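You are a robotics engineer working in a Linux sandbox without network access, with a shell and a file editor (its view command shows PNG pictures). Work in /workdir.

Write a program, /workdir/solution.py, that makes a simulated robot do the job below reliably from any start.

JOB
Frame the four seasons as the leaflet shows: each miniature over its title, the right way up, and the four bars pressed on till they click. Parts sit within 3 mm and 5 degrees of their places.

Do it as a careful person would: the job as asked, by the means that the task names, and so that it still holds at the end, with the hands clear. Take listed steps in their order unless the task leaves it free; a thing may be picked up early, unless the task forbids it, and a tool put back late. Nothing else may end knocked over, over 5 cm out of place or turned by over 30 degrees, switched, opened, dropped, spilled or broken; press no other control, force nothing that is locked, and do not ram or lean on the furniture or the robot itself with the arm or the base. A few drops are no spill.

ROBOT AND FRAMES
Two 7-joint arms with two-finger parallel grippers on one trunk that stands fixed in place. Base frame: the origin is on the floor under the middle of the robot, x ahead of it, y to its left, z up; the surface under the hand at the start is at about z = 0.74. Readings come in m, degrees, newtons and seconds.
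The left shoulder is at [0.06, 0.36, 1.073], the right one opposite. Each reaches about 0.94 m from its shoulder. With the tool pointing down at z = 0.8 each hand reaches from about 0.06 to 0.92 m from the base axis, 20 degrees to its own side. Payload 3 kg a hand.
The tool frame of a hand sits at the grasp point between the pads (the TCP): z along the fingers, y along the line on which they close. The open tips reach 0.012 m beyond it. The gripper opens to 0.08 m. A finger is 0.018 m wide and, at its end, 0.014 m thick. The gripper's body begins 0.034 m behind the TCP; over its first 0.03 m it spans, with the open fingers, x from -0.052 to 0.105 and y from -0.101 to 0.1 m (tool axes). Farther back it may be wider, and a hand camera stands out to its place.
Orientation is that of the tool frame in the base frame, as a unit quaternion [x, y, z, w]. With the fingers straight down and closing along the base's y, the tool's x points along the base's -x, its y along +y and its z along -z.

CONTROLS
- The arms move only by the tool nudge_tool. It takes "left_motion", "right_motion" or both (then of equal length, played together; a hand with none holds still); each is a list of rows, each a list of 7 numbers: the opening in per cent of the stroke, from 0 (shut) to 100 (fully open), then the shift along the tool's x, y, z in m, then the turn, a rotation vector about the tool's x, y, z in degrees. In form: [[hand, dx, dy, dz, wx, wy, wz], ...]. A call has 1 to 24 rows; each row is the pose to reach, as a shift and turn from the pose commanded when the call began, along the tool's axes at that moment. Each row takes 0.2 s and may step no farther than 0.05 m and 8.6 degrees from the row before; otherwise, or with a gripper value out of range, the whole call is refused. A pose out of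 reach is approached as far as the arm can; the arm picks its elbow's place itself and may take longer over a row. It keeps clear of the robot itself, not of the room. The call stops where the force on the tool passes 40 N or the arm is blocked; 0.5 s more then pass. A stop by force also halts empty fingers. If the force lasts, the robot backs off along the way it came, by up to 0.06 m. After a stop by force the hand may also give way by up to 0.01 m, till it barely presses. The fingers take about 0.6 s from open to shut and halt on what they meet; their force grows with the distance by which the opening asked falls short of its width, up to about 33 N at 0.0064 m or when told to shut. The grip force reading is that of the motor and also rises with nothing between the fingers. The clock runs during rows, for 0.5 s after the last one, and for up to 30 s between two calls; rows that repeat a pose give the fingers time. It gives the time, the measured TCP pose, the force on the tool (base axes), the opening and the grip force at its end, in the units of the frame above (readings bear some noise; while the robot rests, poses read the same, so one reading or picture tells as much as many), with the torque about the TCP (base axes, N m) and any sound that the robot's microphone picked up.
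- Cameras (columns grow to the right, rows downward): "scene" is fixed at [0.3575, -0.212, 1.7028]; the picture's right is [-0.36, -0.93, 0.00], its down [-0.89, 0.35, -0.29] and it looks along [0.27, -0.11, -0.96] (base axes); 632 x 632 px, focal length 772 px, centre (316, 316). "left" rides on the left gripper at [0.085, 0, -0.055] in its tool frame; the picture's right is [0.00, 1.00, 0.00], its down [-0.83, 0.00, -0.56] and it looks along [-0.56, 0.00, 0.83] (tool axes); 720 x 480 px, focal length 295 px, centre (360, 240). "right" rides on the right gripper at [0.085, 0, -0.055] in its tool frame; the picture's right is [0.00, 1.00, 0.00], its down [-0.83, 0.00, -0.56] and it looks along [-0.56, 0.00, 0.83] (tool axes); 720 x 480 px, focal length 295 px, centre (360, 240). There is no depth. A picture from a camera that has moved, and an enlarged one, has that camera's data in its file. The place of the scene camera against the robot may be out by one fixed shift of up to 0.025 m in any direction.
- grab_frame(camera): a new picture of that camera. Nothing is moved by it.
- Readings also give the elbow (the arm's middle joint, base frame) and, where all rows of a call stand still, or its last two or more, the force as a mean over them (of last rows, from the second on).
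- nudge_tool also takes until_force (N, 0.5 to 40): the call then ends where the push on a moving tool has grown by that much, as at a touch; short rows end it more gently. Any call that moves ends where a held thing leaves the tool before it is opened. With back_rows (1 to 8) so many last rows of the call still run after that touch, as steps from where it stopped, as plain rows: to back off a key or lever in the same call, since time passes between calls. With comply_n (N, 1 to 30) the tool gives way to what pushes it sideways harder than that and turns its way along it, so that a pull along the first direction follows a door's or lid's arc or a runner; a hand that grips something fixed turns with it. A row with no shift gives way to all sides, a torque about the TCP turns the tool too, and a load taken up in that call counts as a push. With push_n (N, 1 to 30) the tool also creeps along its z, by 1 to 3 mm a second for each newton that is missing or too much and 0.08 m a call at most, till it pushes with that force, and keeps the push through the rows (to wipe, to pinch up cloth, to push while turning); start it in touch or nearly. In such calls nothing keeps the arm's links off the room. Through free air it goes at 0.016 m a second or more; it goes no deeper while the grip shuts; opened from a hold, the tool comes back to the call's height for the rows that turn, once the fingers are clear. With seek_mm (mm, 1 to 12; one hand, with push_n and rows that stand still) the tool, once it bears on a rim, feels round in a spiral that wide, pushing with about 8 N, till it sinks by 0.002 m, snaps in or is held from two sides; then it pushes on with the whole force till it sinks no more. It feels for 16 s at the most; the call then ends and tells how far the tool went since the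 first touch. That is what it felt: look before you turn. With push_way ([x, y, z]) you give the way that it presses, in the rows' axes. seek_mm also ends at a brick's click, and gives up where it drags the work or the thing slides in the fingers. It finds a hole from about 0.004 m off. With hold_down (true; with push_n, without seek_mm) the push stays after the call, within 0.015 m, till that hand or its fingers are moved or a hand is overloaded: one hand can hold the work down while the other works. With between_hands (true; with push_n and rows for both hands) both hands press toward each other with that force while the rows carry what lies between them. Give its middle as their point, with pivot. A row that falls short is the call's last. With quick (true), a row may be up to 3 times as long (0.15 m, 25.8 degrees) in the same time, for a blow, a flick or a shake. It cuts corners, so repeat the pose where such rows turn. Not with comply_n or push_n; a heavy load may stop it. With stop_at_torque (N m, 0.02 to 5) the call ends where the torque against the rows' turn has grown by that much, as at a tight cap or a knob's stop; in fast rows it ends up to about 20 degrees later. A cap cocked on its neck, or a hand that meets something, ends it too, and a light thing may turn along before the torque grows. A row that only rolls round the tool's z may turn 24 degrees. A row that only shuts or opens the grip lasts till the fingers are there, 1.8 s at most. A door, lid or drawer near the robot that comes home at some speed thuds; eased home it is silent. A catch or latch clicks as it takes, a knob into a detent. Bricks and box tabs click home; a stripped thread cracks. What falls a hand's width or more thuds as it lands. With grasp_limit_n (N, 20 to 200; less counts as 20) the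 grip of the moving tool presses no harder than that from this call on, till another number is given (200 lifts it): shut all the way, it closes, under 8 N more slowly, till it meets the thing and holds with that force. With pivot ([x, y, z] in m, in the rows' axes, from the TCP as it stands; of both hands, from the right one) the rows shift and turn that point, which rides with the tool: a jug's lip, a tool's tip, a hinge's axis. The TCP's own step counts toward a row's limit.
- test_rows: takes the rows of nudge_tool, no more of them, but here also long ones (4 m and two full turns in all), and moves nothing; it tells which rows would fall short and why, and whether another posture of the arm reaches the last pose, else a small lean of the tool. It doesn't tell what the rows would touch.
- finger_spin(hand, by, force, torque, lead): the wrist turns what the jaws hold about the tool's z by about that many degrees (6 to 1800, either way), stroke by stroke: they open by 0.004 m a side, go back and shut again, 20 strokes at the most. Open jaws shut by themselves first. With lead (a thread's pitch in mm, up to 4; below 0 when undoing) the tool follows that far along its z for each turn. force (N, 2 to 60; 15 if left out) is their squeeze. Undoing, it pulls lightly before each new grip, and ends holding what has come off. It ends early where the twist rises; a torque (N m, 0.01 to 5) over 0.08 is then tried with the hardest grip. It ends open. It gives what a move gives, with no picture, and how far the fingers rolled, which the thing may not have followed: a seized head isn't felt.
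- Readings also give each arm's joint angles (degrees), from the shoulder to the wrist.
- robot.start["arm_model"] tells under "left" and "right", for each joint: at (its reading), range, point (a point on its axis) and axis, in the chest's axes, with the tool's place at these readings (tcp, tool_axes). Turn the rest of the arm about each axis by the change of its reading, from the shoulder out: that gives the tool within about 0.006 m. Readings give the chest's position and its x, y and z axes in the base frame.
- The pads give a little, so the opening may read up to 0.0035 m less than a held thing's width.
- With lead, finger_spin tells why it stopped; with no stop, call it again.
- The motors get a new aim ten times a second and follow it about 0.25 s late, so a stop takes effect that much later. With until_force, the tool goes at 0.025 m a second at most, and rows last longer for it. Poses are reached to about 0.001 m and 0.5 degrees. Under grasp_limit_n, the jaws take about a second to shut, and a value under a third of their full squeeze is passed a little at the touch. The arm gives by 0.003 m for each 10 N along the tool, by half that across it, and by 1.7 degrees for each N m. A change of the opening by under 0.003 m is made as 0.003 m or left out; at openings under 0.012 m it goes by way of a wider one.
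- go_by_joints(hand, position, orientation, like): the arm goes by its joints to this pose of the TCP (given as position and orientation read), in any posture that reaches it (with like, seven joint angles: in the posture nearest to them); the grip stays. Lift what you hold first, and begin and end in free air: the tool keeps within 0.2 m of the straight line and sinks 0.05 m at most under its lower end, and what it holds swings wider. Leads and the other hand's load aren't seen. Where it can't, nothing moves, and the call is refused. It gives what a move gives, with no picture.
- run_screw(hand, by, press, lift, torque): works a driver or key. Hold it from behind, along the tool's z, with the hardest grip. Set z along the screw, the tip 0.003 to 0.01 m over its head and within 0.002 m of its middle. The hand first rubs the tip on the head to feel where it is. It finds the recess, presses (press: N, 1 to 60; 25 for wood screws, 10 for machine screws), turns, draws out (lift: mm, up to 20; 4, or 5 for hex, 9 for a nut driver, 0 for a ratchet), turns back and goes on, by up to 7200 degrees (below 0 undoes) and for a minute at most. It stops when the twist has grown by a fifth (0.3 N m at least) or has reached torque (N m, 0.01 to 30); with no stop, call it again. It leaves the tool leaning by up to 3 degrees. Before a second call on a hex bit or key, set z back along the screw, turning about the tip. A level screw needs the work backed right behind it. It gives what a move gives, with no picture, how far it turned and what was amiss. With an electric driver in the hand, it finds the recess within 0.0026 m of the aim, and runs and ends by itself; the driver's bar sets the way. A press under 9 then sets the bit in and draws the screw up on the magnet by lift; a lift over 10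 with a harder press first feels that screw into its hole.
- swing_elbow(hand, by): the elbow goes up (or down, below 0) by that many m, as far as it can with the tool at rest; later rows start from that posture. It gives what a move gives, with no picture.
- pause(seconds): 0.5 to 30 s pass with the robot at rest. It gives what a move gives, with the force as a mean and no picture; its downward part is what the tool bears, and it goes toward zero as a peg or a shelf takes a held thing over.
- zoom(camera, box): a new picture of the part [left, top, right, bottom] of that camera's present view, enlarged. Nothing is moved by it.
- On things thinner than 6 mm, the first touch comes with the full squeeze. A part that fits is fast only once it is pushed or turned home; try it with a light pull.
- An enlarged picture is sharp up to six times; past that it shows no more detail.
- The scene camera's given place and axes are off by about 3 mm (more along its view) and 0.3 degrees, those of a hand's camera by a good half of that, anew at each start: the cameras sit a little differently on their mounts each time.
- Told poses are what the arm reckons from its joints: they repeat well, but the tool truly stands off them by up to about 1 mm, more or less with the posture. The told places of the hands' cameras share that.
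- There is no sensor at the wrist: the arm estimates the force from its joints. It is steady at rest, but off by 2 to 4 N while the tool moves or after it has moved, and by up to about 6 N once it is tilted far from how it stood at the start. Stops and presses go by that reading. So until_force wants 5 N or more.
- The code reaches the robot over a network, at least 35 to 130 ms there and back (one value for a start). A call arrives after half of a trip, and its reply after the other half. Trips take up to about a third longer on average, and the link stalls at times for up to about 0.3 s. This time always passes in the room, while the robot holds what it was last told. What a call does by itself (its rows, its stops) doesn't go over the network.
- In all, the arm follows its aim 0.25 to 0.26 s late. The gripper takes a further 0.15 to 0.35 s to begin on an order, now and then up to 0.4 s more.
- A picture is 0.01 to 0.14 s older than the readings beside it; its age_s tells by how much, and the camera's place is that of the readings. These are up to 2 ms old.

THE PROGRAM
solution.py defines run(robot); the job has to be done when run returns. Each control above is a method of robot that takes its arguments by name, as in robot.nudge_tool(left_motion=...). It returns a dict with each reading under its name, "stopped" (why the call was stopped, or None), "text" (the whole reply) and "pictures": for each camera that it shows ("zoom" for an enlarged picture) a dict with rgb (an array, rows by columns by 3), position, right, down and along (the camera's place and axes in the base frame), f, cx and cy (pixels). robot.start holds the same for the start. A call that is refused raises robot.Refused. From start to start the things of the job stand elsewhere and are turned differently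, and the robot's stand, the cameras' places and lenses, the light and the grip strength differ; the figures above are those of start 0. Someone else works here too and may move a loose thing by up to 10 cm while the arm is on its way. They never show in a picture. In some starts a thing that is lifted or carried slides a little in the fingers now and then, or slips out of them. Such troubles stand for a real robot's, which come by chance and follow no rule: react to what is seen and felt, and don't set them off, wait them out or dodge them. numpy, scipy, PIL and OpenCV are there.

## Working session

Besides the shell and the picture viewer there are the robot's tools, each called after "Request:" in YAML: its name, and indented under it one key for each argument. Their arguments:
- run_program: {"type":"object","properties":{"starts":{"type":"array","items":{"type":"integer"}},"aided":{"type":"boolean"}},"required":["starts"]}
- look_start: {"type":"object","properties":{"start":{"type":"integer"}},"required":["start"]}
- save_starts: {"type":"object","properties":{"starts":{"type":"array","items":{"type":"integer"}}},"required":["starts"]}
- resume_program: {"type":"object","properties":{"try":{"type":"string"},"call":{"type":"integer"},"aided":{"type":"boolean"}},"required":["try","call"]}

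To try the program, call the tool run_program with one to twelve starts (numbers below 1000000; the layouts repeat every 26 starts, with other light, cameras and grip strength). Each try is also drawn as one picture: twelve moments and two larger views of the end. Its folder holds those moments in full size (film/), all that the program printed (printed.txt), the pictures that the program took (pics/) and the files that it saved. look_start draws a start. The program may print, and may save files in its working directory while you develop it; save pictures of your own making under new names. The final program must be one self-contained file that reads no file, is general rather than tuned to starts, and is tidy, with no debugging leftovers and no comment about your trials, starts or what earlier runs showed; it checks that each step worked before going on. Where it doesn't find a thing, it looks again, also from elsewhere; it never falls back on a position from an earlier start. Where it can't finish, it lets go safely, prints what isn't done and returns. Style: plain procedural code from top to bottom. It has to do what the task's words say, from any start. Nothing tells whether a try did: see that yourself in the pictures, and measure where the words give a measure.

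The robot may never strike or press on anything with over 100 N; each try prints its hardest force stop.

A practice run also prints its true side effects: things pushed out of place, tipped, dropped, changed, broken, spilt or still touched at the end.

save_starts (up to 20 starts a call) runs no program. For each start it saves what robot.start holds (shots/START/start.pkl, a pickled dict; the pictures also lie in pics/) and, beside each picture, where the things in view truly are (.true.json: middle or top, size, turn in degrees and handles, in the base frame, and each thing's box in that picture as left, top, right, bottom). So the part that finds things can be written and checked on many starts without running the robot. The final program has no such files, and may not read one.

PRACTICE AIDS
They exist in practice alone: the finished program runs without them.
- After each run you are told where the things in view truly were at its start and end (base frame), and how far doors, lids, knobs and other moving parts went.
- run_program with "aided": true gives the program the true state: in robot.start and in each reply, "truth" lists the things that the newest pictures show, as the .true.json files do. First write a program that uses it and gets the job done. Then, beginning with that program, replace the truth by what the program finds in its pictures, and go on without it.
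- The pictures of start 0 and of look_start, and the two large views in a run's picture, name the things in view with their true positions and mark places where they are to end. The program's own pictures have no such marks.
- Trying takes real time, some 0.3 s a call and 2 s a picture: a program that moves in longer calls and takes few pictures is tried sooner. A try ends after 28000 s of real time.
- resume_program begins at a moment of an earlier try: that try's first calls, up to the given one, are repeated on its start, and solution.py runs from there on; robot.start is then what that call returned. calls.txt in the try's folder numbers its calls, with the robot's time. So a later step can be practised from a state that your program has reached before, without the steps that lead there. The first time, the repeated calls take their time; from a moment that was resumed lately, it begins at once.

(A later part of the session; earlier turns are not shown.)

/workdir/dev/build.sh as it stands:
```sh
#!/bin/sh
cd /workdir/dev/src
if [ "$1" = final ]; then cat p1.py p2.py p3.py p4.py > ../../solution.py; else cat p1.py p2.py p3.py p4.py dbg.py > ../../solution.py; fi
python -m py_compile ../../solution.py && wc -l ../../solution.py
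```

```bash
cd /workdir; cat dev/src/p3.py
```

```text
# ---------------------------------------------------------------- room for the hand

def hand_pose(stance):
    """The hand's pose for a stance: x, y, z, then yaw, pitch and roll from straight down."""
    pose = shift(*stance[:3])
    pose[:3, :3] = Rotation.from_euler("ZYX", stance[3:], degrees=True).as_matrix()
    return pose @ DOWN


def bearing(point):
    return np.degrees(np.arctan2(point[1] - SHOULDER[1], point[0] - SHOULDER[0]))


def stance_of(pose):
    yaw, pitch, roll = Rotation.from_matrix((pose @ DOWN)[:3, :3]).as_euler("ZYX", degrees=True)
    return np.r_[pose[:3, 3], wrapped(yaw, bearing(pose[:3, 3]) + np.mean(YAW_RANGE) - 180), pitch, roll]


def wrist_of(pose):
    axis = pose[:3, 2]
    flange = pose[:3, 3] - 0.207 * axis
    return flange + 0.088 * unit(np.cross(axis, np.cross(SHOULDER - flange, axis)))


def stretch(pose):
    return np.linalg.norm(wrist_of(pose) - SHOULDER)


def bend(pose):
    """The angle between forearm and hand; where it is small, the elbow swings about wildly."""
    way = wrist_of(pose) - SHOULDER
    length, level = np.linalg.norm(way), np.hypot(*way[:2])
    at_wrist = np.arccos(min((length ** 2 + FOREARM ** 2 - UPPER_ARM ** 2) / (2 * length * FOREARM), 1))
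    outward = np.arctan2(pose[:2, 2] @ way[:2] / level, -pose[2, 2])
    return 90 - FOREARM_KINK - np.degrees(at_wrist - np.arctan2(way[2], level) + outward)


def in_reach(pose):
    yaw = stance_of(pose)[3] - bearing(pose[:3, 3])
    return REACH[0] < stretch(pose) < REACH[1] and YAW_RANGE[0] < yaw < YAW_RANGE[1] and bend(pose) > LEAST_BEND


def skin(box, face):
    """The box's corners and a grid of points on one of its level faces (1: low z, 2: high z)."""
    pose, low, high = box
    xs, ys = (np.linspace(low[k], high[k], int((high[k] - low[k]) / 0.008) + 2) for k in (0, 1))
    return np.vstack([corners(box), placed(pose, list(itertools.product(xs, ys, [box[face][2]])))])


@functools.cache
def hand_skin(opening):
    return np.vstack([skin(box, 2) for box in hand_boxes(np.eye(4), opening)])


def seat_pose(world, seat):
    return world.board @ seat_on_board(seat)


def seat_error(world, seat, pose):
    """The part's pose as seen from its seat; a bar may lie either way round."""
    error = between(seat_pose(world, seat), pose)
    if SEATS[seat][0] not in SEASONS and error[0, 0] < 0:
        error = error @ turn(z=180)
    return untwist(error)


def lies_in_seat(world, seat, pose):
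    return (abs(seat_error(world, seat, pose)) < (0.0025, 0.0025, 0.0035, 3, 3, 3)).all()


def free_seats(world, kind=None):
    return [seat for seat, (wanted, *_) in enumerate(SEATS) if seat not in world.filled and kind in (None, wanted)]


def seated_boxes(world):
    return [block(seat_pose(world, seat), SIZE[SEATS[seat][0]]) for seat in world.filled]


def loose_boxes(world, apart_from=None):
    return [block(part.pose, SIZE[part.kind]) for part in world.loose if part is not apart_from]


def board_boxes(world):
    pegs = [block(world.board @ shift(x, y), (0.006, 0.006, PEG_TOP)) for x, y in PEGS]
    return [block(world.board, BOARD), block(world.board, MAT)] + pegs + seated_boxes(world)


def room(world, pose, points, boxes):
    """The least gap of points that ride on the hand from table, wall, leaflet and the boxes."""
    points = placed(pose, points)
    x, y, height = (points - (0, 0, world.table)).T
    lean = np.radians(LEAFLET_LEAN)
    gaps = [height.min(), y.min() - world.wall - 0.006, wrist_of(pose)[1] - world.wall - 0.11,
            ((world.foot - x) * np.cos(lean) + height * np.sin(lean)).min()]
    low = points[height < 0.065]
    return min(gaps + [gap_to(box, low).min() for box in boxes if len(low)])


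def clutter_gap(world, points):
    """The least gap of the points from things that are no part of the kit."""
    aside = world.clutter.query(points[:, :2], distance_upper_bound=0.05)[0]
    return min(np.maximum(aside, points[:, 2] - world.table - CLUTTER_HEIGHT).min(), 0.05)


# ---------------------------------------------------------------- room for the elbow

def arm_model(start):
    """The right arm in the base frame: joint readings and ranges, their axes, and the hand's pose."""
    model, chest = start["arm_model"]["right"], shift(*start["chest position"])
    chest[:3, :3] = np.transpose(start["chest axes"])
    hand = shift(*model["tcp"])
    hand[:3, :3] = Rotation.from_matrix(np.transpose(model["tool_axes"])).as_matrix()
    axes = np.array(model["axis"]) @ chest[:3, :3].T
    return Record(at=np.array(model["at"]), range=np.transpose(model["range"]), hand=chest @ hand,
                  points=placed(chest, model["point"]), axes=axes / np.linalg.norm(axes, axis=1, keepdims=True))


def arm_at(arm, joints):
    """The hand's pose at these joint angles, a point on each joint's axis, and the axes."""
    turns = Rotation.from_rotvec(arm.axes * (joints - arm.at)[:, None], degrees=True).as_matrix()
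    link, points, axes = np.eye(4), [], []
    for point, axis, rotation in zip(arm.points, arm.axes, turns):
        points.append(placed(link, point))
        axes.append(link[:3, :3] @ axis)
        step = shift(*point - rotation @ point)
        step[:3, :3] = rotation
        link = link @ step
    return link @ arm.hand, np.array(points), np.array(axes)


def joints_for(arm, joints, pose, swing=0.0):
    """The joint angles that reach the pose by the least change, with the third one swung by so much."""
    for wish in (swing, 0, 0, 0):
        hand, points, axes = arm_at(arm, joints)
        slopes = np.vstack([np.cross(axes, hand[:3, 3] - points).T, axes.T])
        inverse = slopes.T @ np.linalg.inv(slopes @ slopes.T + 1e-5 * np.eye(6))
        error = np.r_[(pose - hand)[:3, 3], Rotation.from_matrix(pose[:3, :3] @ hand[:3, :3].T).as_rotvec()]
        idle = (np.eye(7) - inverse @ slopes)[2]
        change = np.degrees(inverse @ error) + idle * wish / max(idle[2], 0.1)
        joints = np.clip(joints + change * min(1, 15 / (abs(change).max() + 1e-9)), *arm.range)
    return joints


def swing_wanted(joints):
    """How far the third joint is from where it holds the elbow a little inward of the arm's plane."""
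    return -np.clip(1.5 * joints[1], 0, 35) - joints[2]


def elbow_room(world, joints):
    _, points, axes = arm_at(world.arm, joints)
    return points[3, 1] - world.wall - np.dot(ELBOW_SIZE, (abs(axes[3, 1]), np.hypot(*axes[3, ::2])))


def steady_rows(world, poses):
    """How many of the poses the arm can pass before its elbow strays or nears the wall."""
    joints = world.joints
    for count, pose in enumerate(poses):
        joints = joints_for(world.arm, joints, pose)
        if abs(swing_wanted(joints)) > 32 or elbow_room(world, joints) < 0.04:
            return count
    return len(poses)


# ---------------------------------------------------------------- moving

def pose_in(reply, hand):
    pose = shift(*reply[hand + "_position"])
    pose[:3, :3] = Rotation.from_quat(reply[hand + "_orientation"]).as_matrix()
    return pose


def rows_for(start, poses, opening):
    return [[100 * opening / STROKE, *untwist(between(start, pose)).tolist()] for pose in poses]


def send(world, poses, **options):
    """Moves the right hand through the poses and keeps track of where it is."""
    reply = world.robot.nudge_tool(right_motion=rows_for(world.hand, poses, world.opening), **options)
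    world.hand = pose_in(reply, "right") if reply["stopped"] else poses[-1]
    world.joints, world.width = np.array(reply["right_joint angles"]), reply["right_gripper_width"]
    world.clicked |= any(sound in reply["text"] for sound in ("snap", "click"))
    return reply


def tuck_elbow(world):
    """Swings the elbow back to its safe place, in short moves so that the hand stays where it is."""
    orientation = Rotation.from_matrix(world.hand[:3, :3]).as_quat().tolist()
    for _ in range(8):
        joints = world.joints
        for _ in range(3):
            joints = joints_for(world.arm, joints, world.hand, np.clip(0.8 * swing_wanted(joints), -6, 6))
        if abs(joints[2] - world.joints[2]) < 3:
            return
        try:
            reply = world.robot.go_by_joints(hand="right", position=world.hand[:3, 3].tolist(),
                                             orientation=orientation, like=joints.tolist())
        except world.robot.Refused:
            return
        world.joints = np.array(reply["right_joint angles"])
        if reply["stopped"]:
            world.hand = pose_in(reply, "right")
            raise Trouble(f"the elbow was stopped: {reply['stopped']}")


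def sweep(stances, step):
    """Poses along straight legs between the stances, easing in and out of each leg."""
    poses = []
    for start, end in zip(stances, stances[1:]):
        change = np.subtract(end, start)
        count = max(np.linalg.norm(change[:3]) / step, np.linalg.norm(change[3:]) / 6.8)
        if count > 0.005:
            speeds = np.r_[0.5, np.ones(int(count)), 0.5]
            poses += [hand_pose(start + change * share) for share in np.cumsum(speeds) / speeds.sum()]
    return poses


def follow(world, stances, step, free_height=np.inf):
    """Moves through the stances and comes to rest; nothing is meant to be touched on the way.

    The elbow drifts as the hand moves. Above the free height it is tucked back whenever need be.
    """
    poses = sweep(stances, step) + [hand_pose(stances[-1])] * 3
    while poses:
        rows = poses[:24]
        if world.hand[2, 3] > free_height and steady_rows(world, rows) < len(rows):
            tuck_elbow(world)
        steady = steady_rows(world, rows)
        stops = [count + 1 for count, pose in enumerate(rows) if pose[2, 3] > free_height]
        if stops and steady < len(rows):
            rows = rows[:max([stops[0]] + [count for count in stops if count <= steady])]
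        reply, poses = send(world, rows), poses[len(rows):]
        if reply["stopped"]:
            raise Trouble(f"a move was stopped: {reply['stopped']}")
    if np.linalg.norm(reply["right_position"] - stances[-1][:3]) > 0.008:
        world.hand = pose_in(reply, "right")
        raise Trouble("the hand fell short of its place")


def move(world, goal, step=0.01):
    follow(world, [stance_of(world.hand), stance_of(goal)], step)


def touch(world, goal, force=7):
    """Goes slowly straight to the goal or until the hand meets something; tells whether it did."""
    poses = sweep([stance_of(world.hand), stance_of(goal)], 0.002)[-22:]
    return bool(send(world, poses + [goal] * 2, until_force=force)["stopped"])


def set_opening(world, opening):
    world.opening = min(opening, STROKE)
    send(world, [world.hand] * 4)


def legs(start, end, height):
    """Ways between two stances, no lower than the height: straight, or turning the hand at some spot."""
    first, last = (np.r_[stance[:2], max(stance[2], height), stance[3:]] for stance in (start, end))
    yield [first, last]
    for lean, spot in itertools.product((1, 0), (first[:2], last[:2], (first[:2] + last[:2]) / 2, *TURNING_SPOTS)):
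        yaws = np.clip([first[3], last[3]], *(bearing(spot) + np.array(YAW_RANGE)))
        yield [first, *(np.r_[spot, s[2], yaw, lean * s[4:]] for s, yaw in zip((first, last), yaws)), last]


def travel(world, goal):
    """Takes the hand, and what it holds, to the goal by the lowest route that keeps clear."""
    start, end = stance_of(world.hand), stance_of(goal)
    points, boxes = hand_skin(world.width), loose_boxes(world, world.held)
    if world.board is not None:
        boxes += board_boxes(world)
    heights = (0.10, 0.16)
    if world.held:
        points = np.vstack([points, skin(block(world.grip, SIZE[world.held.kind]), 1)])
        heights = (0.042, 0.052, 0.07, 0.10)
    drop = max(pose[2, 3] - placed(pose, points)[:, 2].min() for pose in (world.hand, goal))
    least_bend = min(EASY_BEND, bend(world.hand), bend(goal)) - 3
    routes = []
    for height, leg in ((height, leg) for height in heights for leg in legs(start, end, world.table + drop + height)):
        poses = sweep(leg, 0.02) + [hand_pose(leg[-1])]
        gaps = np.array([min(room(world, pose, points, boxes), clutter_gap(world, placed(pose, points)))
                         for pose in poses])
        cost = (40 * np.maximum(0.011 - gaps, 0).sum() + 100 * max(max(map(stretch, poses)) - REACH[1], 0)
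                + 0.03 * max(least_bend - min(map(bend, poses)), 0))
        routes.append((cost + 3 * height + 0.001 * len(poses), leg, height))
        if cost == 0:
            break
    _, leg, height = min(routes, key=lambda route: route[0])
    follow(world, [start, *leg, end], 0.025 if world.held else 0.04, world.table + drop + height - 0.002)


def park_left_hand(robot):
    start = pose_in(robot.start, "left")
    poses = sweep([np.r_[start[:3, 3], 0, 0, 0], np.array(LEFT_REST)], 0.04)
    robot.nudge_tool(left_motion=rows_for(start, poses, STROKE))


# ---------------------------------------------------------------- looking

def look(world, box=None):
    """A picture from the right hand, with the corrected pose of its camera."""
    if box is None:
        picture = world.robot.grab_frame(camera="right")["pictures"]["right"]
    else:
        picture = world.robot.zoom(camera="right", box=[int(value) for value in box])["pictures"]["zoom"]
    view = make_view(picture, [])
    world.hand = view.told @ np.linalg.inv(LENS)
    view.screen, view.camera = hand_boxes(world.hand, world.width), view.told @ world.mount
    return view


def look_at(world, box):
    """An enlarged picture of the box."""
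    pixels = project(world.frame, world.hand @ LENS @ world.mount, corners(box))
    size = np.array(world.frame.rgb.shape[1::-1])
    low = np.clip(pixels.min(0) - 25, 0, size - (180, 120))
    return look(world, [*low, *np.clip(pixels.max(0) + 25, low + (180, 120), size)])


def go_to_see(world, target, distance, yaw, pitch):
    """Brings the target into the clear part of the picture; tells whether the hand could go there."""
    pose = hand_pose([0, 0, 0, yaw, pitch, 0])
    pose[:3, 3] = target - pose[:3, :3] @ (LENS[:3, 3] + distance * CLEAR_SIGHT)
    possible = in_reach(pose) and bend(pose) > EASY_BEND and room(world, pose, hand_skin(STROKE), []) > 0.01
    if possible:
        travel(world, pose)
    return possible


def fit_part(world, view, part, guess, propped):
    """The part's pose near the guess, and the quality of the fit."""
    if part.kind in SEASONS:
        return fit_face(view, world.faces.get(part.kind, part.face), guess, np.eye(4),
                        PROPPED_MINIATURE if propped else LYING_FLAT)
    boxes = [] if propped else loose_boxes(world, part) + seated_boxes(world)
    return fit_bar(view, part.kind, guess, np.eye(4), PROPPED_BAR if propped else LYING_FLAT, boxes, 0.004)


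def fit_board(world, view, guess, reach):
    boxes = seated_boxes(world) + loose_boxes(world, world.held)
    if world.held:
        boxes.append(block(world.hand @ world.grip, SIZE[world.held.kind] + (0.004, 0.002, 0)))
    boxes = [(pose, low, high - (0, 0, 0.0015)) for pose, low, high in boxes]
    return fit(view, board_marks(world.filled), guess, (0.01, 0.01, 0.002, 0.2, 0.2, 3), boxes, reach)


def find_board(world, view):
    plan = plan_view(view, view.camera, AREA, world.table + MAT[2], 0.003)
    score, middle, yaw = best_matches(plan, {"board": board_pattern(0.003, world.filled)}, 4, plan.seen)["board"]
    world.board = lying(*middle[:2], world.table, yaw)
    pose, quality = fit_board(world, view, world.board, 0.008)
    if score < 0.55 or quality < 0.6:
        raise Trouble("the backboard is not in sight")
    world.board = lying(*pose[:2, 3], world.table, yaw_of(pose))


def within_limits(world, plan, margin=0.0):
    """The cells of the plan that are seen and lie before the leaflet and the wall."""
    return plan.seen & (plan.points[..., 0] < world.foot - margin) & (plan.points[..., 1] > world.wall + margin)


def missing(world, kind):
    """How many parts of this kind are neither seated nor known to lie loose."""
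    return len(free_seats(world, kind)) - sum(part.kind == kind for part in world.loose)


def check_windows(world, view):
    """Strikes off miniatures that no longer show in their windows, and takes up those that newly do."""
    for seat, kind in enumerate(SEASONS):
        face = skin(block(seat_pose(world, seat), SIZE[kind]), 2)
        if kind in world.faces and hidden(view.camera[:3, 3], face, loose_boxes(world)).mean() < 0.1:
            pose, quality = fit_face(view, world.faces[kind], seat_pose(world, seat), np.eye(4), LYING_FLAT)
            if quality < 0.6 or not lies_in_seat(world, seat, pose):
                world.filled.pop(seat, None)
            elif seat not in world.filled:
                yield Record(kind=kind, pose=pose, face=None, sure=True, propped=False)


def seek_miniature(world, view, kind):
    """Searches round the place where a miniature was last seen; it may have fallen onto something."""
    steps = sorted(itertools.product(np.arange(-2, 3) * 0.06, repeat=2), key=np.linalg.norm)
    for step in steps:
        point = np.r_[world.last_seen[kind][:2, 3] + step, world.table + 0.012]
        if in_picture(view, project(view, view.camera, point)):
            pose, quality = seek_face(view, world.faces[kind], point)
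            if quality > 0.75 and -0.02 < pose[2, 3] - world.table < 0.06:
                yield Record(kind=kind, pose=pose, face=None, sure=False, propped=True)
                return


def sight_miniatures(world, view):
    """The miniatures that are not yet seated; only those that lie flat on the table are sure."""
    patterns = {kind: miniature_pattern(kind, 0.0025) for kind in SEASONS if missing(world, kind)}
    plan = plan_view(view, view.camera, AREA, world.table + SIZE[SEASONS[0]][2], 0.0025)
    for kind, (score, middle, yaw) in best_matches(plan, patterns, 8, within_limits(world, plan)).items():
        guess = lying(*middle[:2], world.table, yaw)
        if kind in world.faces:
            pose, quality = fit_face(view, world.faces[kind], guess, np.eye(4), LYING_FLAT)
            sure = quality > 0.75 and gap_to(block(world.board, BOARD), pose[:3, 3]) > 0.02
        else:
            pose, quality = fit(view, part_marks(kind), guess, LYING_FLAT, [], 0.004)
            sure = score > 0.7 and quality > 0.3
        if sure:
            pose = lying(*pose[:2, 3], world.table, yaw_of(pose))
            yield Record(kind=kind, pose=pose, face=face_picture(view, view.rgb, pose), sure=True, propped=False)
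        elif kind in world.faces:
            yield from seek_miniature(world, view, kind)


def sight_bars(world, view):
    """The stripes that may belong to loose bars, as if these lay flat on the table."""
    plan = plan_view(view, view.camera, AREA, world.table + SIZE["long bar"][2], 0.001)
    seated = [block(seat_pose(world, seat) @ shift(z=SIZE[SEATS[seat][0]][2]), SIZE[SEATS[seat][0]] * (1, 0.5, 0.01))
              for seat in world.filled if SEATS[seat][0] not in SEASONS]
    for middle, yaw, length in find_stripes(plan, within_limits(world, plan, 0.008)):
        for kind in ("long bar", "short bar"):
            if -0.013 < length - SIZE[kind][0] < 0.025 and not hidden(view.camera[:3, 3], middle[None], seated)[0]:
                guess = lying(*middle[:2], world.table, yaw)
                pose, quality = fit_bar(view, kind, guess, np.eye(4), LYING_FLAT, [], 0.002)
                underside = placed(guess, np.linspace(-0.5, 0.5, 30)[:, None] * (length, 0, 0))
                sure = quality > 0.6 and gap_to(block(world.board, BOARD), underside).min() > 0.008
                pose = lying(*pose[:2, 3], world.table, yaw_of(pose)) if sure else guess
                yield Record(kind=kind, pose=pose, sure=sure, propped=False)


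def stripe_ends(kind, pose):
    length, _, height = SIZE[kind]
    return placed(pose, [(-length / 2, 0, height), (length / 2, 0, height)])


def bar_between(kind, first, last):
    """The pose of a bar whose stripe runs through the two points."""
    x, y, z = last - first
    return (shift(*(first + last) / 2) @ turn(z=np.degrees(np.arctan2(y, x)))
            @ turn(y=-np.degrees(np.arctan2(z, np.hypot(x, y)))) @ shift(z=-SIZE[kind][2]))


def sight_plane(part, eye):
    """The downward normal of the plane through the eye and the bar's stripe."""
    normal = unit(np.cross(*stripe_ends(part.kind, part.pose) - eye))
    return normal if normal[2] < 0 else -normal


def triangulate(world, view, part, eye):
    """A bar's pose from where its stripe was seen from the eye and is seen in this view; with its quality."""
    ends, near, normal = stripe_ends(part.kind, part.pose), view.camera[:3, 3], sight_plane(part, eye)
    guesses = [bar_between(part.kind, *ends + (eye - ends) * np.array(lifts)[:, None] / (eye - ends)[:, 2:])
               for lifts in itertools.product(np.arange(0, 0.045, 0.01), repeat=2)]
    pose, _ = max((fit_part(world, view, part, guess, True) for guess in guesses), key=lambda result: result[1])
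    rays = stripe_ends(part.kind, pose) - near
    pose = bar_between(part.kind, *near + rays * ((eye - near) @ normal / (rays @ normal))[:, None])
    return fit_bar(view, part.kind, pose, np.eye(4), TRIANGULATED, [], 0.001)


def inspect(world, part, eye):
    """Looks closely at a part, seen before from the eye, that may lie on something; tells whether it is there."""
    if part.kind in SEASONS:
        way, slant, distance, good = -part.pose[:3, 2], 30, 0.15, 0.75
    else:
        way, slant, distance, good = unit(unit(part.pose[:3, 3] - eye) + 0.6 * sight_plane(part, eye)), 0, 0.2, 0.55
    angles = itertools.product(yaw_of(part.pose) + np.arange(0, 360, 45), (15, 0, -15, -30))
    angles = sorted(angles, key=lambda pair: abs(
        angle_between(way, hand_pose([0, 0, 0, *pair, 0])[:3, :3] @ CLEAR_SIGHT) - slant) + abs(pair[1]) / 5)
    if any(go_to_see(world, part.pose[:3, 3] + (0, 0, 0.025), distance, *pair) for pair in angles[:14]):
        view = look(world)
        pose, quality = (fit_part(world, view, part, part.pose, True) if part.kind in SEASONS
                         else triangulate(world, view, part, eye))
        heights = corners(block(pose, SIZE[part.kind]))[::2, 2] - world.table
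        if quality > good and -0.008 < heights.min() < 0.045:
            raised = heights.max() > 0.007
            if raised or not part.sure:
                part.pose = pose if raised else lying(*pose[:2, 3], world.table, yaw_of(pose))
            part.propped = raised and not any(lies_in_seat(world, seat, pose) for seat in free_seats(world, part.kind))
            return True
    return part.sure


def survey(world, overview, suspect=None):
    """Finds the board, the loose parts, the limits of the table and what else stands on it.

    Doubtful parts, and those of the suspect kind, get a second look from close by.
    """
    set_opening(world, STROKE)
    travel(world, hand_pose(overview))
    view = look(world, OVERVIEW_BOX)
    world.loose = []
    find_board(world, view)
    plan = plan_view(view, view.camera, AREA, world.table, 0.002)
    world.wall, world.foot, world.front, bare = find_limits(plan, world.board)
    for sight in (sight_bars, check_windows, sight_miniatures):
        for part in sorted(sight(world, view), key=lambda part: not part.sure):
            if missing(world, part.kind):
                if part.sure and part.kind != suspect or inspect(world, part, view.camera[:3, 3]):
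                    world.loose.append(part)
                    world.last_seen[part.kind] = part.pose
    points = plan.points[~bare & within_limits(world, plan, 0.01)]
    points = points[points[:, 0] > world.front + 0.01]
    known = hidden(view.camera[:3, 3], points, board_boxes(world) + loose_boxes(world), 0.008)
    world.clutter = cKDTree(points[~known, :2])


def calibrate(world):
    """Finds how the camera truly sits on the hand, and the table's height, from views of the board."""
    views, edges, boxes = [], [], loose_boxes(world)
    for yaw, pitch in CALIBRATION_VIEWS:
        if go_to_see(world, world.board[:3, 3], 0.27, bearing(world.board[:3, 3]) + yaw, pitch):
            view = look_at(world, block(world.board, BOARD))
            seen, quality = fit(view, board_marks({}), world.board, (0.01, 0.01, 0.01, 1, 1, 2),
                                boxes, 0.008)
            if quality > 0.7:
                views.append(view)
                edges.append(find_edges(view, board_marks({}), seen, boxes, 0.0007))
    if len(views) < 4:
        raise Trouble("too few good views of the backboard")

    def errors(values):
        mount, board, *wobbles = map(twist, values.reshape(-1, 6))
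        return np.concatenate([misses(view, view.told @ mount @ wobble, world.board @ board, found)
                               for view, wobble, found in zip(views, wobbles, edges)])

    spread = np.ravel([(0.003, 0.003, 0.005, 0.2, 0.2, 0.2), (0.01, 0.01, 0.001, 0.01, 0.01, 2)]
                      + [(0.0003, 0.0003, 0.0003, 0.04, 0.04, 0.04)] * len(views))
    values = np.zeros(len(spread))
    for tolerance in (30, 3):
        values = adjust(errors, values, spread, np.concatenate([trust_in(found) for found in edges]), tolerance)
    if np.quantile(abs(errors(values)), 0.85) > 2.5:
        raise Trouble("the views of the backboard do not agree")
    world.mount, world.table = twist(values[:6]), world.table + values[8]
    world.calibrated = True
```

```bash
cd /workdir; cat dev/src/p4.py; cat dev/src/dbg.py; cat dev/resume.sh dev/sum.sh dev/x1.py
```

```text
# ---------------------------------------------------------------- choosing a grip

def make_grasp(kind, side, along=0, skew=0, pitch=0, roll=0):
    """A grip: the hand's pose in the part's frame before and after the pads have squared the part."""
    length, width, height = SIZE[kind]
    depth = 0.009 if kind in SEASONS else 0.0095 if roll else 0.007
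    middle, tool = turn(z=side) @ shift(-along, 0, height - depth / 2), DOWN @ shift(z=depth / 2 - TIP)
    span = length if side % 180 else width
    slant, tilt = np.radians(abs(skew)), np.radians(abs(roll))
    opening = span / np.cos(slant) + 0.022 * np.tan(slant) + depth * np.sin(tilt) + 0.010
    return Record(pose=middle @ turn(z=skew) @ turn(y=pitch) @ turn(x=roll) @ tool,
                  squared=middle @ turn(y=pitch) @ tool, span=span, opening=round(opening, 3),
                  cost=abs(pitch) + 2 * abs(roll) + 2 * abs(skew) + 400 * abs(along) + 0.1 * (side % 180))


def upright_grasps(kind):
    """Grips that can set the part into its seat, with its near end in the camera's view."""
    if kind in SEASONS:
        choices = itertools.product((0, 90, 180, 270), (0, -0.008, 0.008))
    else:
        choices = itertools.product((0, 180), (0.032, 0.045) if kind == "long bar" else (0, 0.015, 0.03))
    return [make_grasp(kind, *choice) for choice in choices]


def leaning_grasps(kind):
    if kind in SEASONS:
        choices = itertools.product((0, 90, 180, 270), (0, -0.01, 0.01), range(-24, 25, 6),
                                    range(-40, 41, 8), (0, -5, 5))
    else:
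        choices = itertools.product((0, 180), (0, -0.02, 0.02, -0.04, 0.04), (0,),
                                    range(-30, 31, 10), range(-33, 34, 3))
    grasps = [make_grasp(kind, *choice) for choice in choices]
    return sorted((grasp for grasp in grasps if grasp.opening < STROKE + 0.005), key=lambda grasp: grasp.cost)


def hand_room(world, hand, opening, boxes):
    """The room that the hand has at this pose and on its approach; below 0 if out of reach."""
    poses = [hand, hand @ shift(z=-APPROACH)]
    if not all(in_reach(pose) for pose in poses):
        return -1.0
    return min(room(world, pose, hand_skin(min(opening, STROKE)), boxes) for pose in poses)


def direct_grasp(world, part, pose, seat):
    """The best upright grip that works both at this pose and at the seat, if there is one."""
    others = loose_boxes(world, part)
    neighbours = seated_boxes(world) if part.kind in SEASONS else []
    rated = []
    for grasp in upright_grasps(part.kind):
        gap = min(hand_room(world, pose @ grasp.pose, grasp.opening, others + board_boxes(world)),
                  hand_room(world, seat_pose(world, seat) @ grasp.pose, grasp.span + 0.006, others + neighbours))
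        if gap > 0.002:
            crowding = clutter_gap(world, placed(pose @ grasp.pose, hand_skin(grasp.opening)))
            rated.append((grasp.cost - 8000 * min(gap, 0.005) - 1000 * min(crowding, 0.01), grasp))
    return min(rated, key=lambda rating: rating[0])[1] if rated else None


def free_places(world, part):
    """Places on the bare table for the part, the nearest first."""
    places = []
    boxes = loose_boxes(world, part) + [block(world.board, BOARD)]
    outline = skin(block(np.eye(4), SIZE[part.kind]), 1)
    for x, y, spin in itertools.product(np.arange(world.front + 0.03, world.foot - 0.07, 0.025),
                                        np.arange(world.wall + 0.13, 0.1, 0.03), range(-180, 180, 45)):
        pose = lying(x, y, world.table, yaw_of(part.pose) + spin)
        points = placed(pose, outline)
        low, high = points.min(0), points.max(0)
        inside = low[0] > world.front and high[0] < world.foot - 0.03 and low[1] > world.wall + 0.03
        if inside and all(gap_to(box, points).min() > 0.025 for box in boxes):
            if clutter_gap(world, points) > 0.03 and bend(pose @ DOWN) > EASY_BEND:
                places.append((np.linalg.norm(pose[:2, 3] - part.pose[:2, 3]) + abs(spin) / 1500, pose))
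    return [pose for _, pose in sorted(places, key=lambda place: place[0])]


def possible_grasps(world, part, boxes):
    """The grips that can take the part where it lies, each with its room; the best first."""
    rated = []
    for grasp in leaning_grasps(part.kind):
        if len(rated) >= 12 and grasp.cost > min(rating[0] for rating in rated) + 50:
            break
        gap = hand_room(world, part.pose @ grasp.pose, grasp.opening, boxes)
        if gap > 0.001:
            rated.append((grasp.cost - 10000 * min(gap, 0.005), gap, grasp))
    return [(gap, grasp) for _, gap, grasp in sorted(rated, key=lambda rating: rating[0])[:12]]


def detour(world, part, seat, away_from=None):
    """A grip that can take the part and a free place from which an upright grip will do, or None."""
    boxes = loose_boxes(world, part) + board_boxes(world)
    places = [place for place in free_places(world, part)
              if away_from is None or gap_to(block(place, SIZE[part.kind]), away_from[:3, 3]) > 0.10]
    for gap, grasp in possible_grasps(world, part, boxes):
        for place in places:
            hand = place @ grasp.squared
            if bend(hand) > EASY_BEND and hand_room(world, hand, grasp.span + 0.012, boxes) > min(gap, 0.003) - 0.0005:
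                if direct_grasp(world, part, place, seat):
                    return grasp, place
    return None


def next_seat(world, kind=None):
    """The first free seat (for this kind) in the leaflet's order; of two for like bars, the nearer one."""
    seats = free_seats(world, kind or SEATS[free_seats(world)[0]][0])
    return min(seats, key=lambda seat: seat_pose(world, seat)[0, 3])


def next_move(world, seat):
    """What to take, with which grip, and the free place that it goes to (None: into the seat)."""
    kind = SEATS[seat][0]
    for part in world.loose:
        way = part.propped and detour(world, part, next_seat(world, part.kind))
        if way:
            return part, *way
    parts = sorted((part for part in world.loose if part.kind == kind),
                   key=lambda part: np.linalg.norm(part.pose[:2, 3] - world.board[:2, 3]))
    if not parts:
        raise Trouble(f"no {kind} is in sight")
    for part, _ in itertools.product(parts, range(1 if kind in SEASONS else 2)):
        grasp = direct_grasp(world, part, part.pose, seat)
        if grasp:
            return part, grasp, None
        if kind not in SEASONS:
            part.pose = part.pose @ turn(z=180)
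    for part in parts:
        way = detour(world, part, seat)
        if way:
            return part, *way
    target = parts[0].pose
    for gap, part in sorted(((gap_to(block(part.pose, SIZE[part.kind]), target[:3, 3]), part)
                             for part in world.loose if part is not parts[0]), key=lambda pair: pair[0]):
        way = gap < 0.10 and detour(world, part, next_seat(world, part.kind), away_from=target)
        if way:
            return part, *way
    raise Trouble(f"there is no way to take hold of the {kind}")


# ---------------------------------------------------------------- taking and setting down

def measure_loose(world, part):
    """Measures the part close up; the first close look at a miniature also learns its painting."""
    view = look_at(world, block(part.pose, SIZE[part.kind]))
    pose, quality = fit_part(world, view, part, part.pose, part.propped)
    if quality > 0.55 and part.kind in SEASONS and part.kind not in world.faces:
        boxes = loose_boxes(world, part) + seated_boxes(world)
        pose, quality = fit(view, bevel_marks(part.kind), pose, NEARLY_FLAT, boxes, 0.002)
        if quality > 0.55:
            world.faces[part.kind] = face_picture(view, softened(view, pose), pose)
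    if quality < 0.55 or np.linalg.norm((pose - part.pose)[:3, 3]) > 0.008:
        raise Trouble(f"the {part.kind} is no longer where it was")
    part.pose = pose


def measure_grip(world, exact=True):
    """Finds how the held part sits in the hand by now."""
    kind = world.held.kind
    if abs(world.width - world.span) > 0.005:
        raise Trouble(f"the {kind} is not between the fingers")
    view = look_at(world, block(world.hand @ world.grip, SIZE[kind]))
    if kind in SEASONS:
        starts = [(0, 0, z, 0, pitch, 0) for z in (0, 0.005) for pitch in (0, -10, 10)]
        frame, quality = fit_face(view, world.faces[kind], world.hand, world.grip, HELD_SQUARE, starts)
    else:
        frame, quality = None, 0
        for z, pitch in itertools.product((0, 0.004), (0, -3, 3, -6, 6)):
            if quality < 0.88:
                start = twist((0, 0, z, 0, pitch, 0))
                pose, rating = fit_bar(view, kind, world.hand, start @ world.grip, HELD_SQUARE, [], 0.002, exact)
                if rating > quality:
                    frame, quality = pose @ start, rating
    if quality < 0.7:
        raise Trouble(f"the {kind} has shifted in the fingers")
    world.grip = between(world.hand, frame) @ world.grip


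def hand_for(world, pose):
    """The hand's pose that brings the held part to this pose."""
    return pose @ np.linalg.inv(world.grip)


def pick(world, part, grasp):
    world.handled, world.clicked = part.kind, False
    set_opening(world, grasp.opening)
    travel(world, part.pose @ grasp.pose @ shift(z=-APPROACH))
    measure_loose(world, part)
    move(world, part.pose @ grasp.pose @ shift(z=-0.016))
    if touch(world, part.pose @ grasp.pose):
        raise Trouble(f"the fingers met something at the {part.kind}")
    set_opening(world, grasp.span + 0.001)
    set_opening(world, 0)
    if not -0.005 < world.width - grasp.span < 0.012:
        raise Trouble(f"the {part.kind} is not between the fingers")
    world.held, world.span, world.grip = part, grasp.span, np.linalg.inv(grasp.squared)
    move(world, shift(z=0.012) @ world.hand, 0.005)
    measure_grip(world, exact=False)


def let_go(world, play):
    """Opens the fingers a little and draws the hand back along them."""
    set_opening(world, world.width + play)
    if world.held:
        world.last_seen[world.held.kind], world.held = world.hand @ world.grip, None
    move(world, world.hand @ shift(z=-APPROACH))


def set_aside(world, place):
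    travel(world, hand_for(world, place @ shift(z=0.02)))
    with contextlib.suppress(Trouble):
        measure_grip(world, exact=False)
    move(world, hand_for(world, place @ shift(z=0.01)))
    touch(world, hand_for(world, place @ shift(z=-0.002)), 5)
    world.held.pose = place
    let_go(world, 0.012)


def recover(world):
    """After a trouble: sets down what the hand still holds and draws the hand back."""
    with contextlib.suppress(Trouble, world.robot.Refused):
        set_opening(world, world.opening)
        if world.held and world.width > 0.01:
            world.held.pose = world.hand @ world.grip
            move(world, shift(z=0.012) @ world.hand, 0.005)
            boxes = loose_boxes(world, world.held) + board_boxes(world)
            for place in free_places(world, world.held):
                if hand_room(world, hand_for(world, place), world.span + 0.012, boxes) > 0.001:
                    return set_aside(world, place)
    with contextlib.suppress(Trouble, world.robot.Refused):
        set_opening(world, world.opening)
        if world.held and world.width > 0.01:
            touch(world, shift(z=world.table + TIP - world.hand[2, 3]) @ world.hand, 5)
        let_go(world, 0.01)


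# ---------------------------------------------------------------- seating

def measure_board(world):
    view = look(world)
    pose, quality = fit_board(world, view, world.board, 0.004)
    if quality < 0.55:
        raise Trouble("the backboard is no longer where it was")
    world.board = pose
    return view


def line_up(world, seat, height):
    """Hovers the held part over its seat until a fresh look shows it in line."""
    for _ in range(5):
        measure_board(world)
        measure_grip(world)
        error = seat_error(world, seat, world.hand @ world.grip) - (0, 0, height, 0, 0, 0)
        print('  ERR', error * (1e3, 1e3, 1e3, 1, 1, 1))
        if (abs(error) < (0.002, 0.002, 0.003, 1.5, 1.5, 1)).all():
            return
        move(world, hand_for(world, seat_pose(world, seat) @ shift(z=height)), 0.003)
    raise Trouble(f"the {world.held.kind} would not line up with its seat")


def lower(world, seat, height):
    """Brings the lined-up part down till it meets something; gives its height over the seat."""
    def over(gap, slide, dip):
        way = np.sign(world.grip[0, 0])
        return hand_for(world, seat_pose(world, seat) @ shift(way * slide, 0, gap) @ turn(y=way * dip))

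    steps = END_FIRST if world.held.kind == "short bar" else ((height - 0.002, 0, 0),)
    follow(world, [stance_of(world.hand)] + [stance_of(over(*step)) for step in steps], 0.001)
    touch(world, over(-0.005, steps[-1][1], 0), 11)
    measure_grip(world)
    print('  LOW', seat_error(world, seat, world.hand @ world.grip) * (1e3, 1e3, 1e3, 1, 1, 1))
    return seat_error(world, seat, world.hand @ world.grip)[2]


def insert(world, seat):
    """Sets the held part into its window or onto its pegs and lets go of it."""
    part = world.held
    height = {"long bar": 0.015, "short bar": 0.031}.get(part.kind, 0.010)
    travel(world, hand_for(world, seat_pose(world, seat) @ shift(z=0.032)))
    for _ in range(4):
        line_up(world, seat, height)
        if lower(world, seat, height) < (0.0025 if part.kind in SEASONS else 0.004):
            part.pose = seat_pose(world, seat)
            return let_go(world, 0.005)
        move(world, hand_for(world, seat_pose(world, seat) @ shift(z=height)), 0.003)
    raise Trouble(f"the {part.kind} would not go into its seat")


def hover(world, seat):
    """Brings the empty hand to where it would be after letting go of the part in this seat."""
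    hands = [seat_pose(world, seat) @ grasp.pose for grasp in upright_grasps(SEATS[seat][0])]
    best = max(hands, key=lambda hand: min(hand_room(world, hand, 0.03, []), 0.01))
    travel(world, best @ shift(z=-APPROACH))


def press_home(world, seat):
    """Presses a bar that sits on its pegs with the shut fingertips, until it clicks."""
    top = seat_pose(world, seat) @ shift(z=SIZE[SEATS[seat][0]][2])
    hand = top @ turn(z=180 * round(yaw_of(between(top, world.hand @ DOWN)) / 180)) @ DOWN @ shift(z=-TIP)
    set_opening(world, 0)
    for force, along in ((32, 0), (36, 0), (36, 0.02), (36, -0.02)):
        if not world.clicked:
            move(world, hand @ shift(along, 0, -0.007))
            send(world, [world.hand @ shift(z=0.001 * row) for row in range(1, 25)], until_force=force)
            print('  PRESS', world.clicked, (world.hand - hand)[:3, 3] * 1e3)
            move(world, world.hand @ shift(z=-0.007))
    move(world, hand @ shift(z=-APPROACH))
    if not world.clicked:
        raise Trouble(f"the {SEATS[seat][0]} did not click")


def finish(world, seat, part):
    """Checks from close by that the part lies in its seat, and presses a bar home."""
    view = measure_board(world)
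    home = seat_pose(world, seat)
    pose, quality = fit_part(world, view, part, home, True)
    print('SEATED', seat_error(world, seat, pose) * (1e3, 1e3, 1e3, 1, 1, 1))
    if quality < 0.6 or not lies_in_seat(world, seat, pose):
        raise Trouble(f"the {part.kind} does not lie right in its seat")
    if part.kind in SEASONS:
        home = fit(view, top_marks(shift(), part.kind, 0.003), home, IN_SEAT, [], 0.001)[0]
    else:
        press_home(world, seat)
    world.loose = [other for other in world.loose if other is not part]
    world.filled[seat] = between(world.board, home)


# ---------------------------------------------------------------- the job

def advance(world):
    """Seats the next part, or moves one part to where it is easier to take."""
    seat = next_seat(world)
    for part in [] if any(part.propped for part in world.loose) else world.loose:
        if part.kind == SEATS[seat][0] and lies_in_seat(world, seat, part.pose):
            hover(world, seat)
            return finish(world, seat, part)
    part, grasp, place = next_move(world, seat)
    pick(world, part, grasp)
    if place is None:
        insert(world, seat)
        finish(world, seat, part)
    else:
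        set_aside(world, place)


def work(world):
    """Looks and advances in turn, until all is seated or no more headway is made."""
    setbacks = 0
    for _ in range(45):
        try:
            survey(world, OVERVIEWS[setbacks // 2 % len(OVERVIEWS)], world.handled if setbacks else None)
            if len(world.filled) == len(SEATS) or setbacks > 7:
                return
            if world.calibrated:
                advance(world)
            else:
                calibrate(world)
            setbacks = 0
        except (Trouble, world.robot.Refused) as trouble:
            print(f"Looking again: {trouble}.")
            setbacks += 1
            recover(world)


def run(robot):
    world = Record(robot=robot, arm=arm_model(robot.start), joints=np.array(robot.start["right_joint angles"]),
                   hand=pose_in(robot.start, "right"), width=STROKE, opening=STROKE,
                   held=None, span=None, grip=None, handled=None, clicked=False,
                   frame=make_view(robot.start["pictures"]["right"], []), mount=np.eye(4), calibrated=False,
                   table=TABLE_HEIGHT, wall=AREA[2], foot=AREA[1], front=AREA[0],
                   clutter=cKDTree(np.zeros((0, 2))), board=None, filled={}, loose=[], faces={}, last_seen={})
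    park_left_hand(robot)
    work(world)
    undone = [SEATS[seat][0] for seat in free_seats(world)]
    print(f"Not done: {', '.join(undone)}." if undone else "The four seasons are framed.")


# ---- debug tail
import time as _t
_print, _L = print, []
def print(*a): _L.append(' '.join(str(x) for x in a))
np.set_printoptions(precision=2, suppress=True, linewidth=160)
_fit, _send, _look, _N, _W, _ff, _mg = fit, send, look, [0, 0], [], fit_face, measure_grip
tilt_of = lambda P: angle_between(P[:3, 2], np.array([0, 0, 1.]))
_K = (1e3, 1e3, 1e3, 1, 1, 1)
def _who():
    import sys
    f = sys._getframe(2)
    while f.f_code.co_name in ('fit_part', '<genexpr>'): f = f.f_back
    return f.f_code.co_name
def fit(view, marks, guess, spread, boxes, reach):
    import sys
    pose, q = _fit(view, marks, guess, spread, boxes, reach)
    who = sys._getframe(1).f_code.co_name
    d = untwist(between(guess, pose)) * _K
    if who not in ('sight_miniatures', 'calibrate', 'fit_board', 'fit_bar', 'finish') or (q < 0.75 and who != 'fit_bar'): print(f'  fit {who} pic{_N[1]} q={q:.2f} d={d}')
    if who != 'fit_bar': _N.append((_N[1], who, view.camera, pose, guess, marks.astype("f4"), boxes))
    return pose, q
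def fit_face(view, face, frame, offset, spread, *starts):
    import sys
    pose, q = _ff(view, face, frame, offset, spread, *starts)
    who = _who()
    if who == 'seek_face': return pose, q
    if who not in ('measure_grip', 'check_windows', 'sight_miniatures') or .5 < q < .85: print(f'  face {who} pic{_N[1]} q={q:.2f} d={untwist(between(frame, pose)) * _K}')
    if who != 'measure_grip': _N.append((_N[1], who, view.camera, pose @ offset, frame @ offset, part_marks('summer').astype("f4"), []))
    return pose, q
_fb = fit_bar
def fit_bar(view, kind, frame, offset, spread, boxes, reach, *a):
    import sys
    pose, q = _fb(view, kind, frame, offset, spread, boxes, reach, *a)
    who = _who()
    if who == 'triangulate' and spread is not TRIANGULATED: return pose, q
    if who not in ('measure_grip', 'sight_bars', 'inspect') or (q < .7 and who == 'sight_bars'): print(f'  bar {who} pic{_N[1]} q={q:.2f} d={untwist(between(frame, pose)) * _K}')
    if who not in ('measure_grip', 'inspect'): _N.append((_N[1], who, view.camera, pose @ offset, frame @ offset, part_marks(kind).astype("f4"), boxes))
    return pose, q
def measure_grip(world, **k):
    g = world.grip
    try: _mg(world, **k)
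    finally:
        k = world.held.kind; v = _V[0]
        q = settle(v, part_marks(k), world.hand @ world.grip, np.full(6, 1e-6), [], .0007)[1]
        print(f'  grip {k} pic{_N[1]} edge q={q:.2f} w={world.width} d={untwist(world.grip @ np.linalg.inv(g)) * _K}')
        _N.append((_N[1], 'grip', v.camera, world.hand @ world.grip, world.hand @ g, part_marks(k).astype("f4"), []))
_V, _E = [None], [1, 0, 0]
_te = tuck_elbow
def tuck_elbow(world):
    q = world.joints; _te(world); _E[2] += 1
    print(f'  tuck {q.round().astype(int)} -> {world.joints.round().astype(int)} room {elbow_room(world, q):.3f} -> {elbow_room(world, world.joints):.3f} z {world.hand[2, 3]:.3f}')
def send(world, poses, **options):
    r = _send(world, poses, **options); _N[0] += 1
    if not _W: _W.append(world)
    _E[0] = min(_E[0], elbow_room(world, world.joints)); _E[1] = max(_E[1], abs(world.joints[2]))
    snd = [l for l in r['text'].split('\n') if not l.startswith(('left', 'right', 'chest', 'time'))]
    snd = [l for l in snd if not l.startswith(('stop', 'hardest'))]
    if 'passed its limit' in str(r['stopped']) or 'blocked' in str(r['stopped']) or any('snap' not in l for l in snd): import sys; print('! t', r['time_s'], sys._getframe(1).f_code.co_name, sys._getframe(2).f_code.co_name, str(r['stopped'])[:70], snd)
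    if r['stopped'] or snd: print(f"  t={r['time_s']} {str(r['stopped'])[11:75]} {snd} F={r['right_ft_force']} w={world.width}")
    return r
_P = []
def look(world, box=None):
    v = _V[0] = _look(world, box); _N[1] += 1
    cv2.imwrite(f'v{_N[1]:03d}.jpg', v.rgb[..., ::-1].astype('u1'), [1, 95])
    _P.append(dict(told=v.told, camera=v.camera, f=v.f, centre=v.centre, hand=world.hand, width=world.width, board=world.board, grip=world.grip,
                   held=world.held and world.held.kind, filled=dict(world.filled), loose=[(p.kind, p.pose) for p in world.loose], table=world.table))
    return v
def _wrap(name, show):
    f = globals()[name]
    def g(*a, **k):
        t = _t.process_time()
        try: r = f(*a, **k)
        except Trouble as e: print(f'{name} TROUBLE {e}'); raise
        print(f'{name} [{_t.process_time() - t:.1f}s]', show(r, *a)); return r
    globals()[name] = g
_p = lambda P: f'({P[0,3]:.3f},{P[1,3]:.3f},{P[2,3]:.4f},{yaw_of(P):.0f})'
_wrap('survey', lambda r, w, *a: f'board {_p(w.board)} wall {w.wall:.3f} foot {w.foot:.3f} front {w.front:.3f} clutter {w.clutter.n} ' + ' '.join(p.kind[:3] + _p(p.pose) for p in w.loose))
_wrap('inspect', lambda r, w, p, e: f'{p.kind} found {r} sure {p.sure} propped {p.propped} {_p(p.pose)} tilt {tilt_of(p.pose):.1f} pic{_N[1]}')
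_wrap('calibrate', lambda r, w: f'mount {untwist(w.mount) * (1e3, 1e3, 1e3, 1, 1, 1)} table {w.table:.4f}')
_wrap('next_move', lambda r, w, *a: f'seat {a[0]} {r[0].kind} {Rotation.from_matrix((r[1].pose @ DOWN)[:3, :3]).as_euler("ZYX", degrees=True)} place {None if r[2] is None else _p(r[2])}')
_wrap('pick', lambda r, w, p, g: f'{p.kind} w={w.width} stance {stance_of(w.hand)} grip {untwist(w.grip @ g.squared) * (1e3, 1e3, 1e3, 1, 1, 1)}')
_wrap('seek_face', lambda r, v, f, pt: f'{pt} q={r[1]:.2f} {_p(r[0])} tilt {tilt_of(r[0]):.0f}')
_DROP, _follow = [], follow
def follow(world, stances, step, *a):
    if _DROP and a and world.held:
        share = _DROP.pop(0)
        if share:
            poses = sweep(stances, step); n = max(int(share * len(poses)), 2)
            while n > 21: send(world, poses[:20]); poses = poses[20:]; n -= 20
            rows = rows_for(world.hand, (poses + poses[-1:] * 3)[:n + 3], 0)
            for row in rows[n - 1:]: row[0] = min(100 * (world.span + 0.012) / STROKE, 100)
            r = world.robot.nudge_tool(right_motion=rows); world.hand = pose_in(r, 'right'); send(world, [world.hand] * 8)
            print('DROP', world.held.kind, _p(world.hand @ world.grip), world.width)
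            raise Trouble(f'dropped the {world.held.kind}')
    return _follow(world, stances, step, *a)
_C, _S = [0], {}
class _Count:
    def __init__(self, robot): self._r = robot
    def __getattr__(self, name):
        a = getattr(self._r, name)
        if name in ('start', 'Refused'): return a
        def f(**k):
            r = a(**k); _C[0] += 1; return r
        return f
def _keep(name):
    f = globals()[name]
    def g(world, *a):
        import pickle
        _S[_C[0]] = name, a, pickle.dumps({k: v for k, v in vars(world).items() if k not in ('robot', 'frame')})
        print(f'@{_C[0]} {name}')
        return f(world, *a)
    globals()[name] = g
_keep('survey'); _keep('insert')
_run = run
def _resume(robot, folder, call, extra):
    import pickle
    name, a, state = pickle.load(open(f'/workdir/runs/{folder}/S.pkl', 'rb'))[call]
    world = Record(robot=robot, frame=Record(rgb=np.zeros((480, 720, 3)), **pickle.load(open(f'/workdir/runs/{folder}/S.pkl', 'rb'))['frame']), **pickle.loads(state))
    _C[0] = call; _W.append(world)
    if not hasattr(world, 'last_seen'): world.last_seen = {k: seat_pose(world, i) for i, k in enumerate(SEASONS)}
    if not hasattr(world, 'arm'):
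        world.arm = arm_model(pickle.load(open('/workdir/shots/8/start.pkl', 'rb')))
    world.joints = np.array(robot.start['right_joint angles']) if 'right_joint angles' in robot.start else world.joints
    if extra: return extra(world, *a)
    if name == 'insert':
        try: part = world.held; insert(world, *a); finish(world, *a, part)
        except Trouble as e: print(f'Looking again: {e}'); recover(world)
    work(world)
_RESUME = None
def run(robot):
    import pickle, traceback
    try: _resume(_Count(robot), *_RESUME) if _RESUME else _run(_Count(robot))
    except Exception: print(traceback.format_exc()[-500:]); _print(traceback.format_exc()[-500:])
    _S['frame'] = dict(f=_W[0].frame.f, centre=_W[0].frame.centre); pickle.dump(_S, open('S.pkl', 'wb'))
    pickle.dump((_P, _N[2:]), open('P.pkl', 'wb')); pickle.dump(_W[0].faces, open('faces.pkl', 'wb'))
    open('log.txt', 'w').write('\n'.join(_L)); _print(*[l for l in _L if l.startswith(('Look', 'Not', 'The', '!'))][-8:], sep='\n')
    _print('END filled', list(_W[0].filled), 'elbow', np.round(_E, 3).tolist(), 'cpu', round(_t.process_time()))
#!/bin/sh
# usage: resume.sh FOLDER CALL [extra-file]
cd /workdir; dev/build.sh >/dev/null
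if [ -n "$3" ]; then cat $3 >> solution.py; echo "_RESUME = ('$1', $2, _extra)" >> solution.py; else echo "_RESUME = ('$1', $2, None)" >> solution.py; fi
#!/bin/sh
# usage: sum.sh FOLDER [pattern]
grep -E "${2:-next_move|LOW|PRESS|SEATED|Looking|heard: [^s]|left the tool|Trace|Error}" /workdir/runs/$1/log.txt | sed 's/ (right hand): the force on the tool changed by as much as//; s/  */ /g' | cut -c1-${3:-150}

def _extra(world, *a):
    rng = np.random.default_rng(1)
    _pick = pick
    def pick2(world, part, grasp):
        _pick(world, part, grasp)
        if not part.propped and left[0] and not _DROP and abs(grasp.pose[2, 2]) > .999 and rng.random() < .7:
            left[0] -= 1; _DROP.append(rng.uniform(.3, .9))
    left = [9]; globals()['pick'] = pick2
    work(world)
```

```bash
cd /workdir; cp -r dev/src dev/src_v031; dev/build.sh; ls runs | tail -5
```

```text
1635 ../../solution.py
030_start17
030_start18
030_start19
030_start20
030_start3
```

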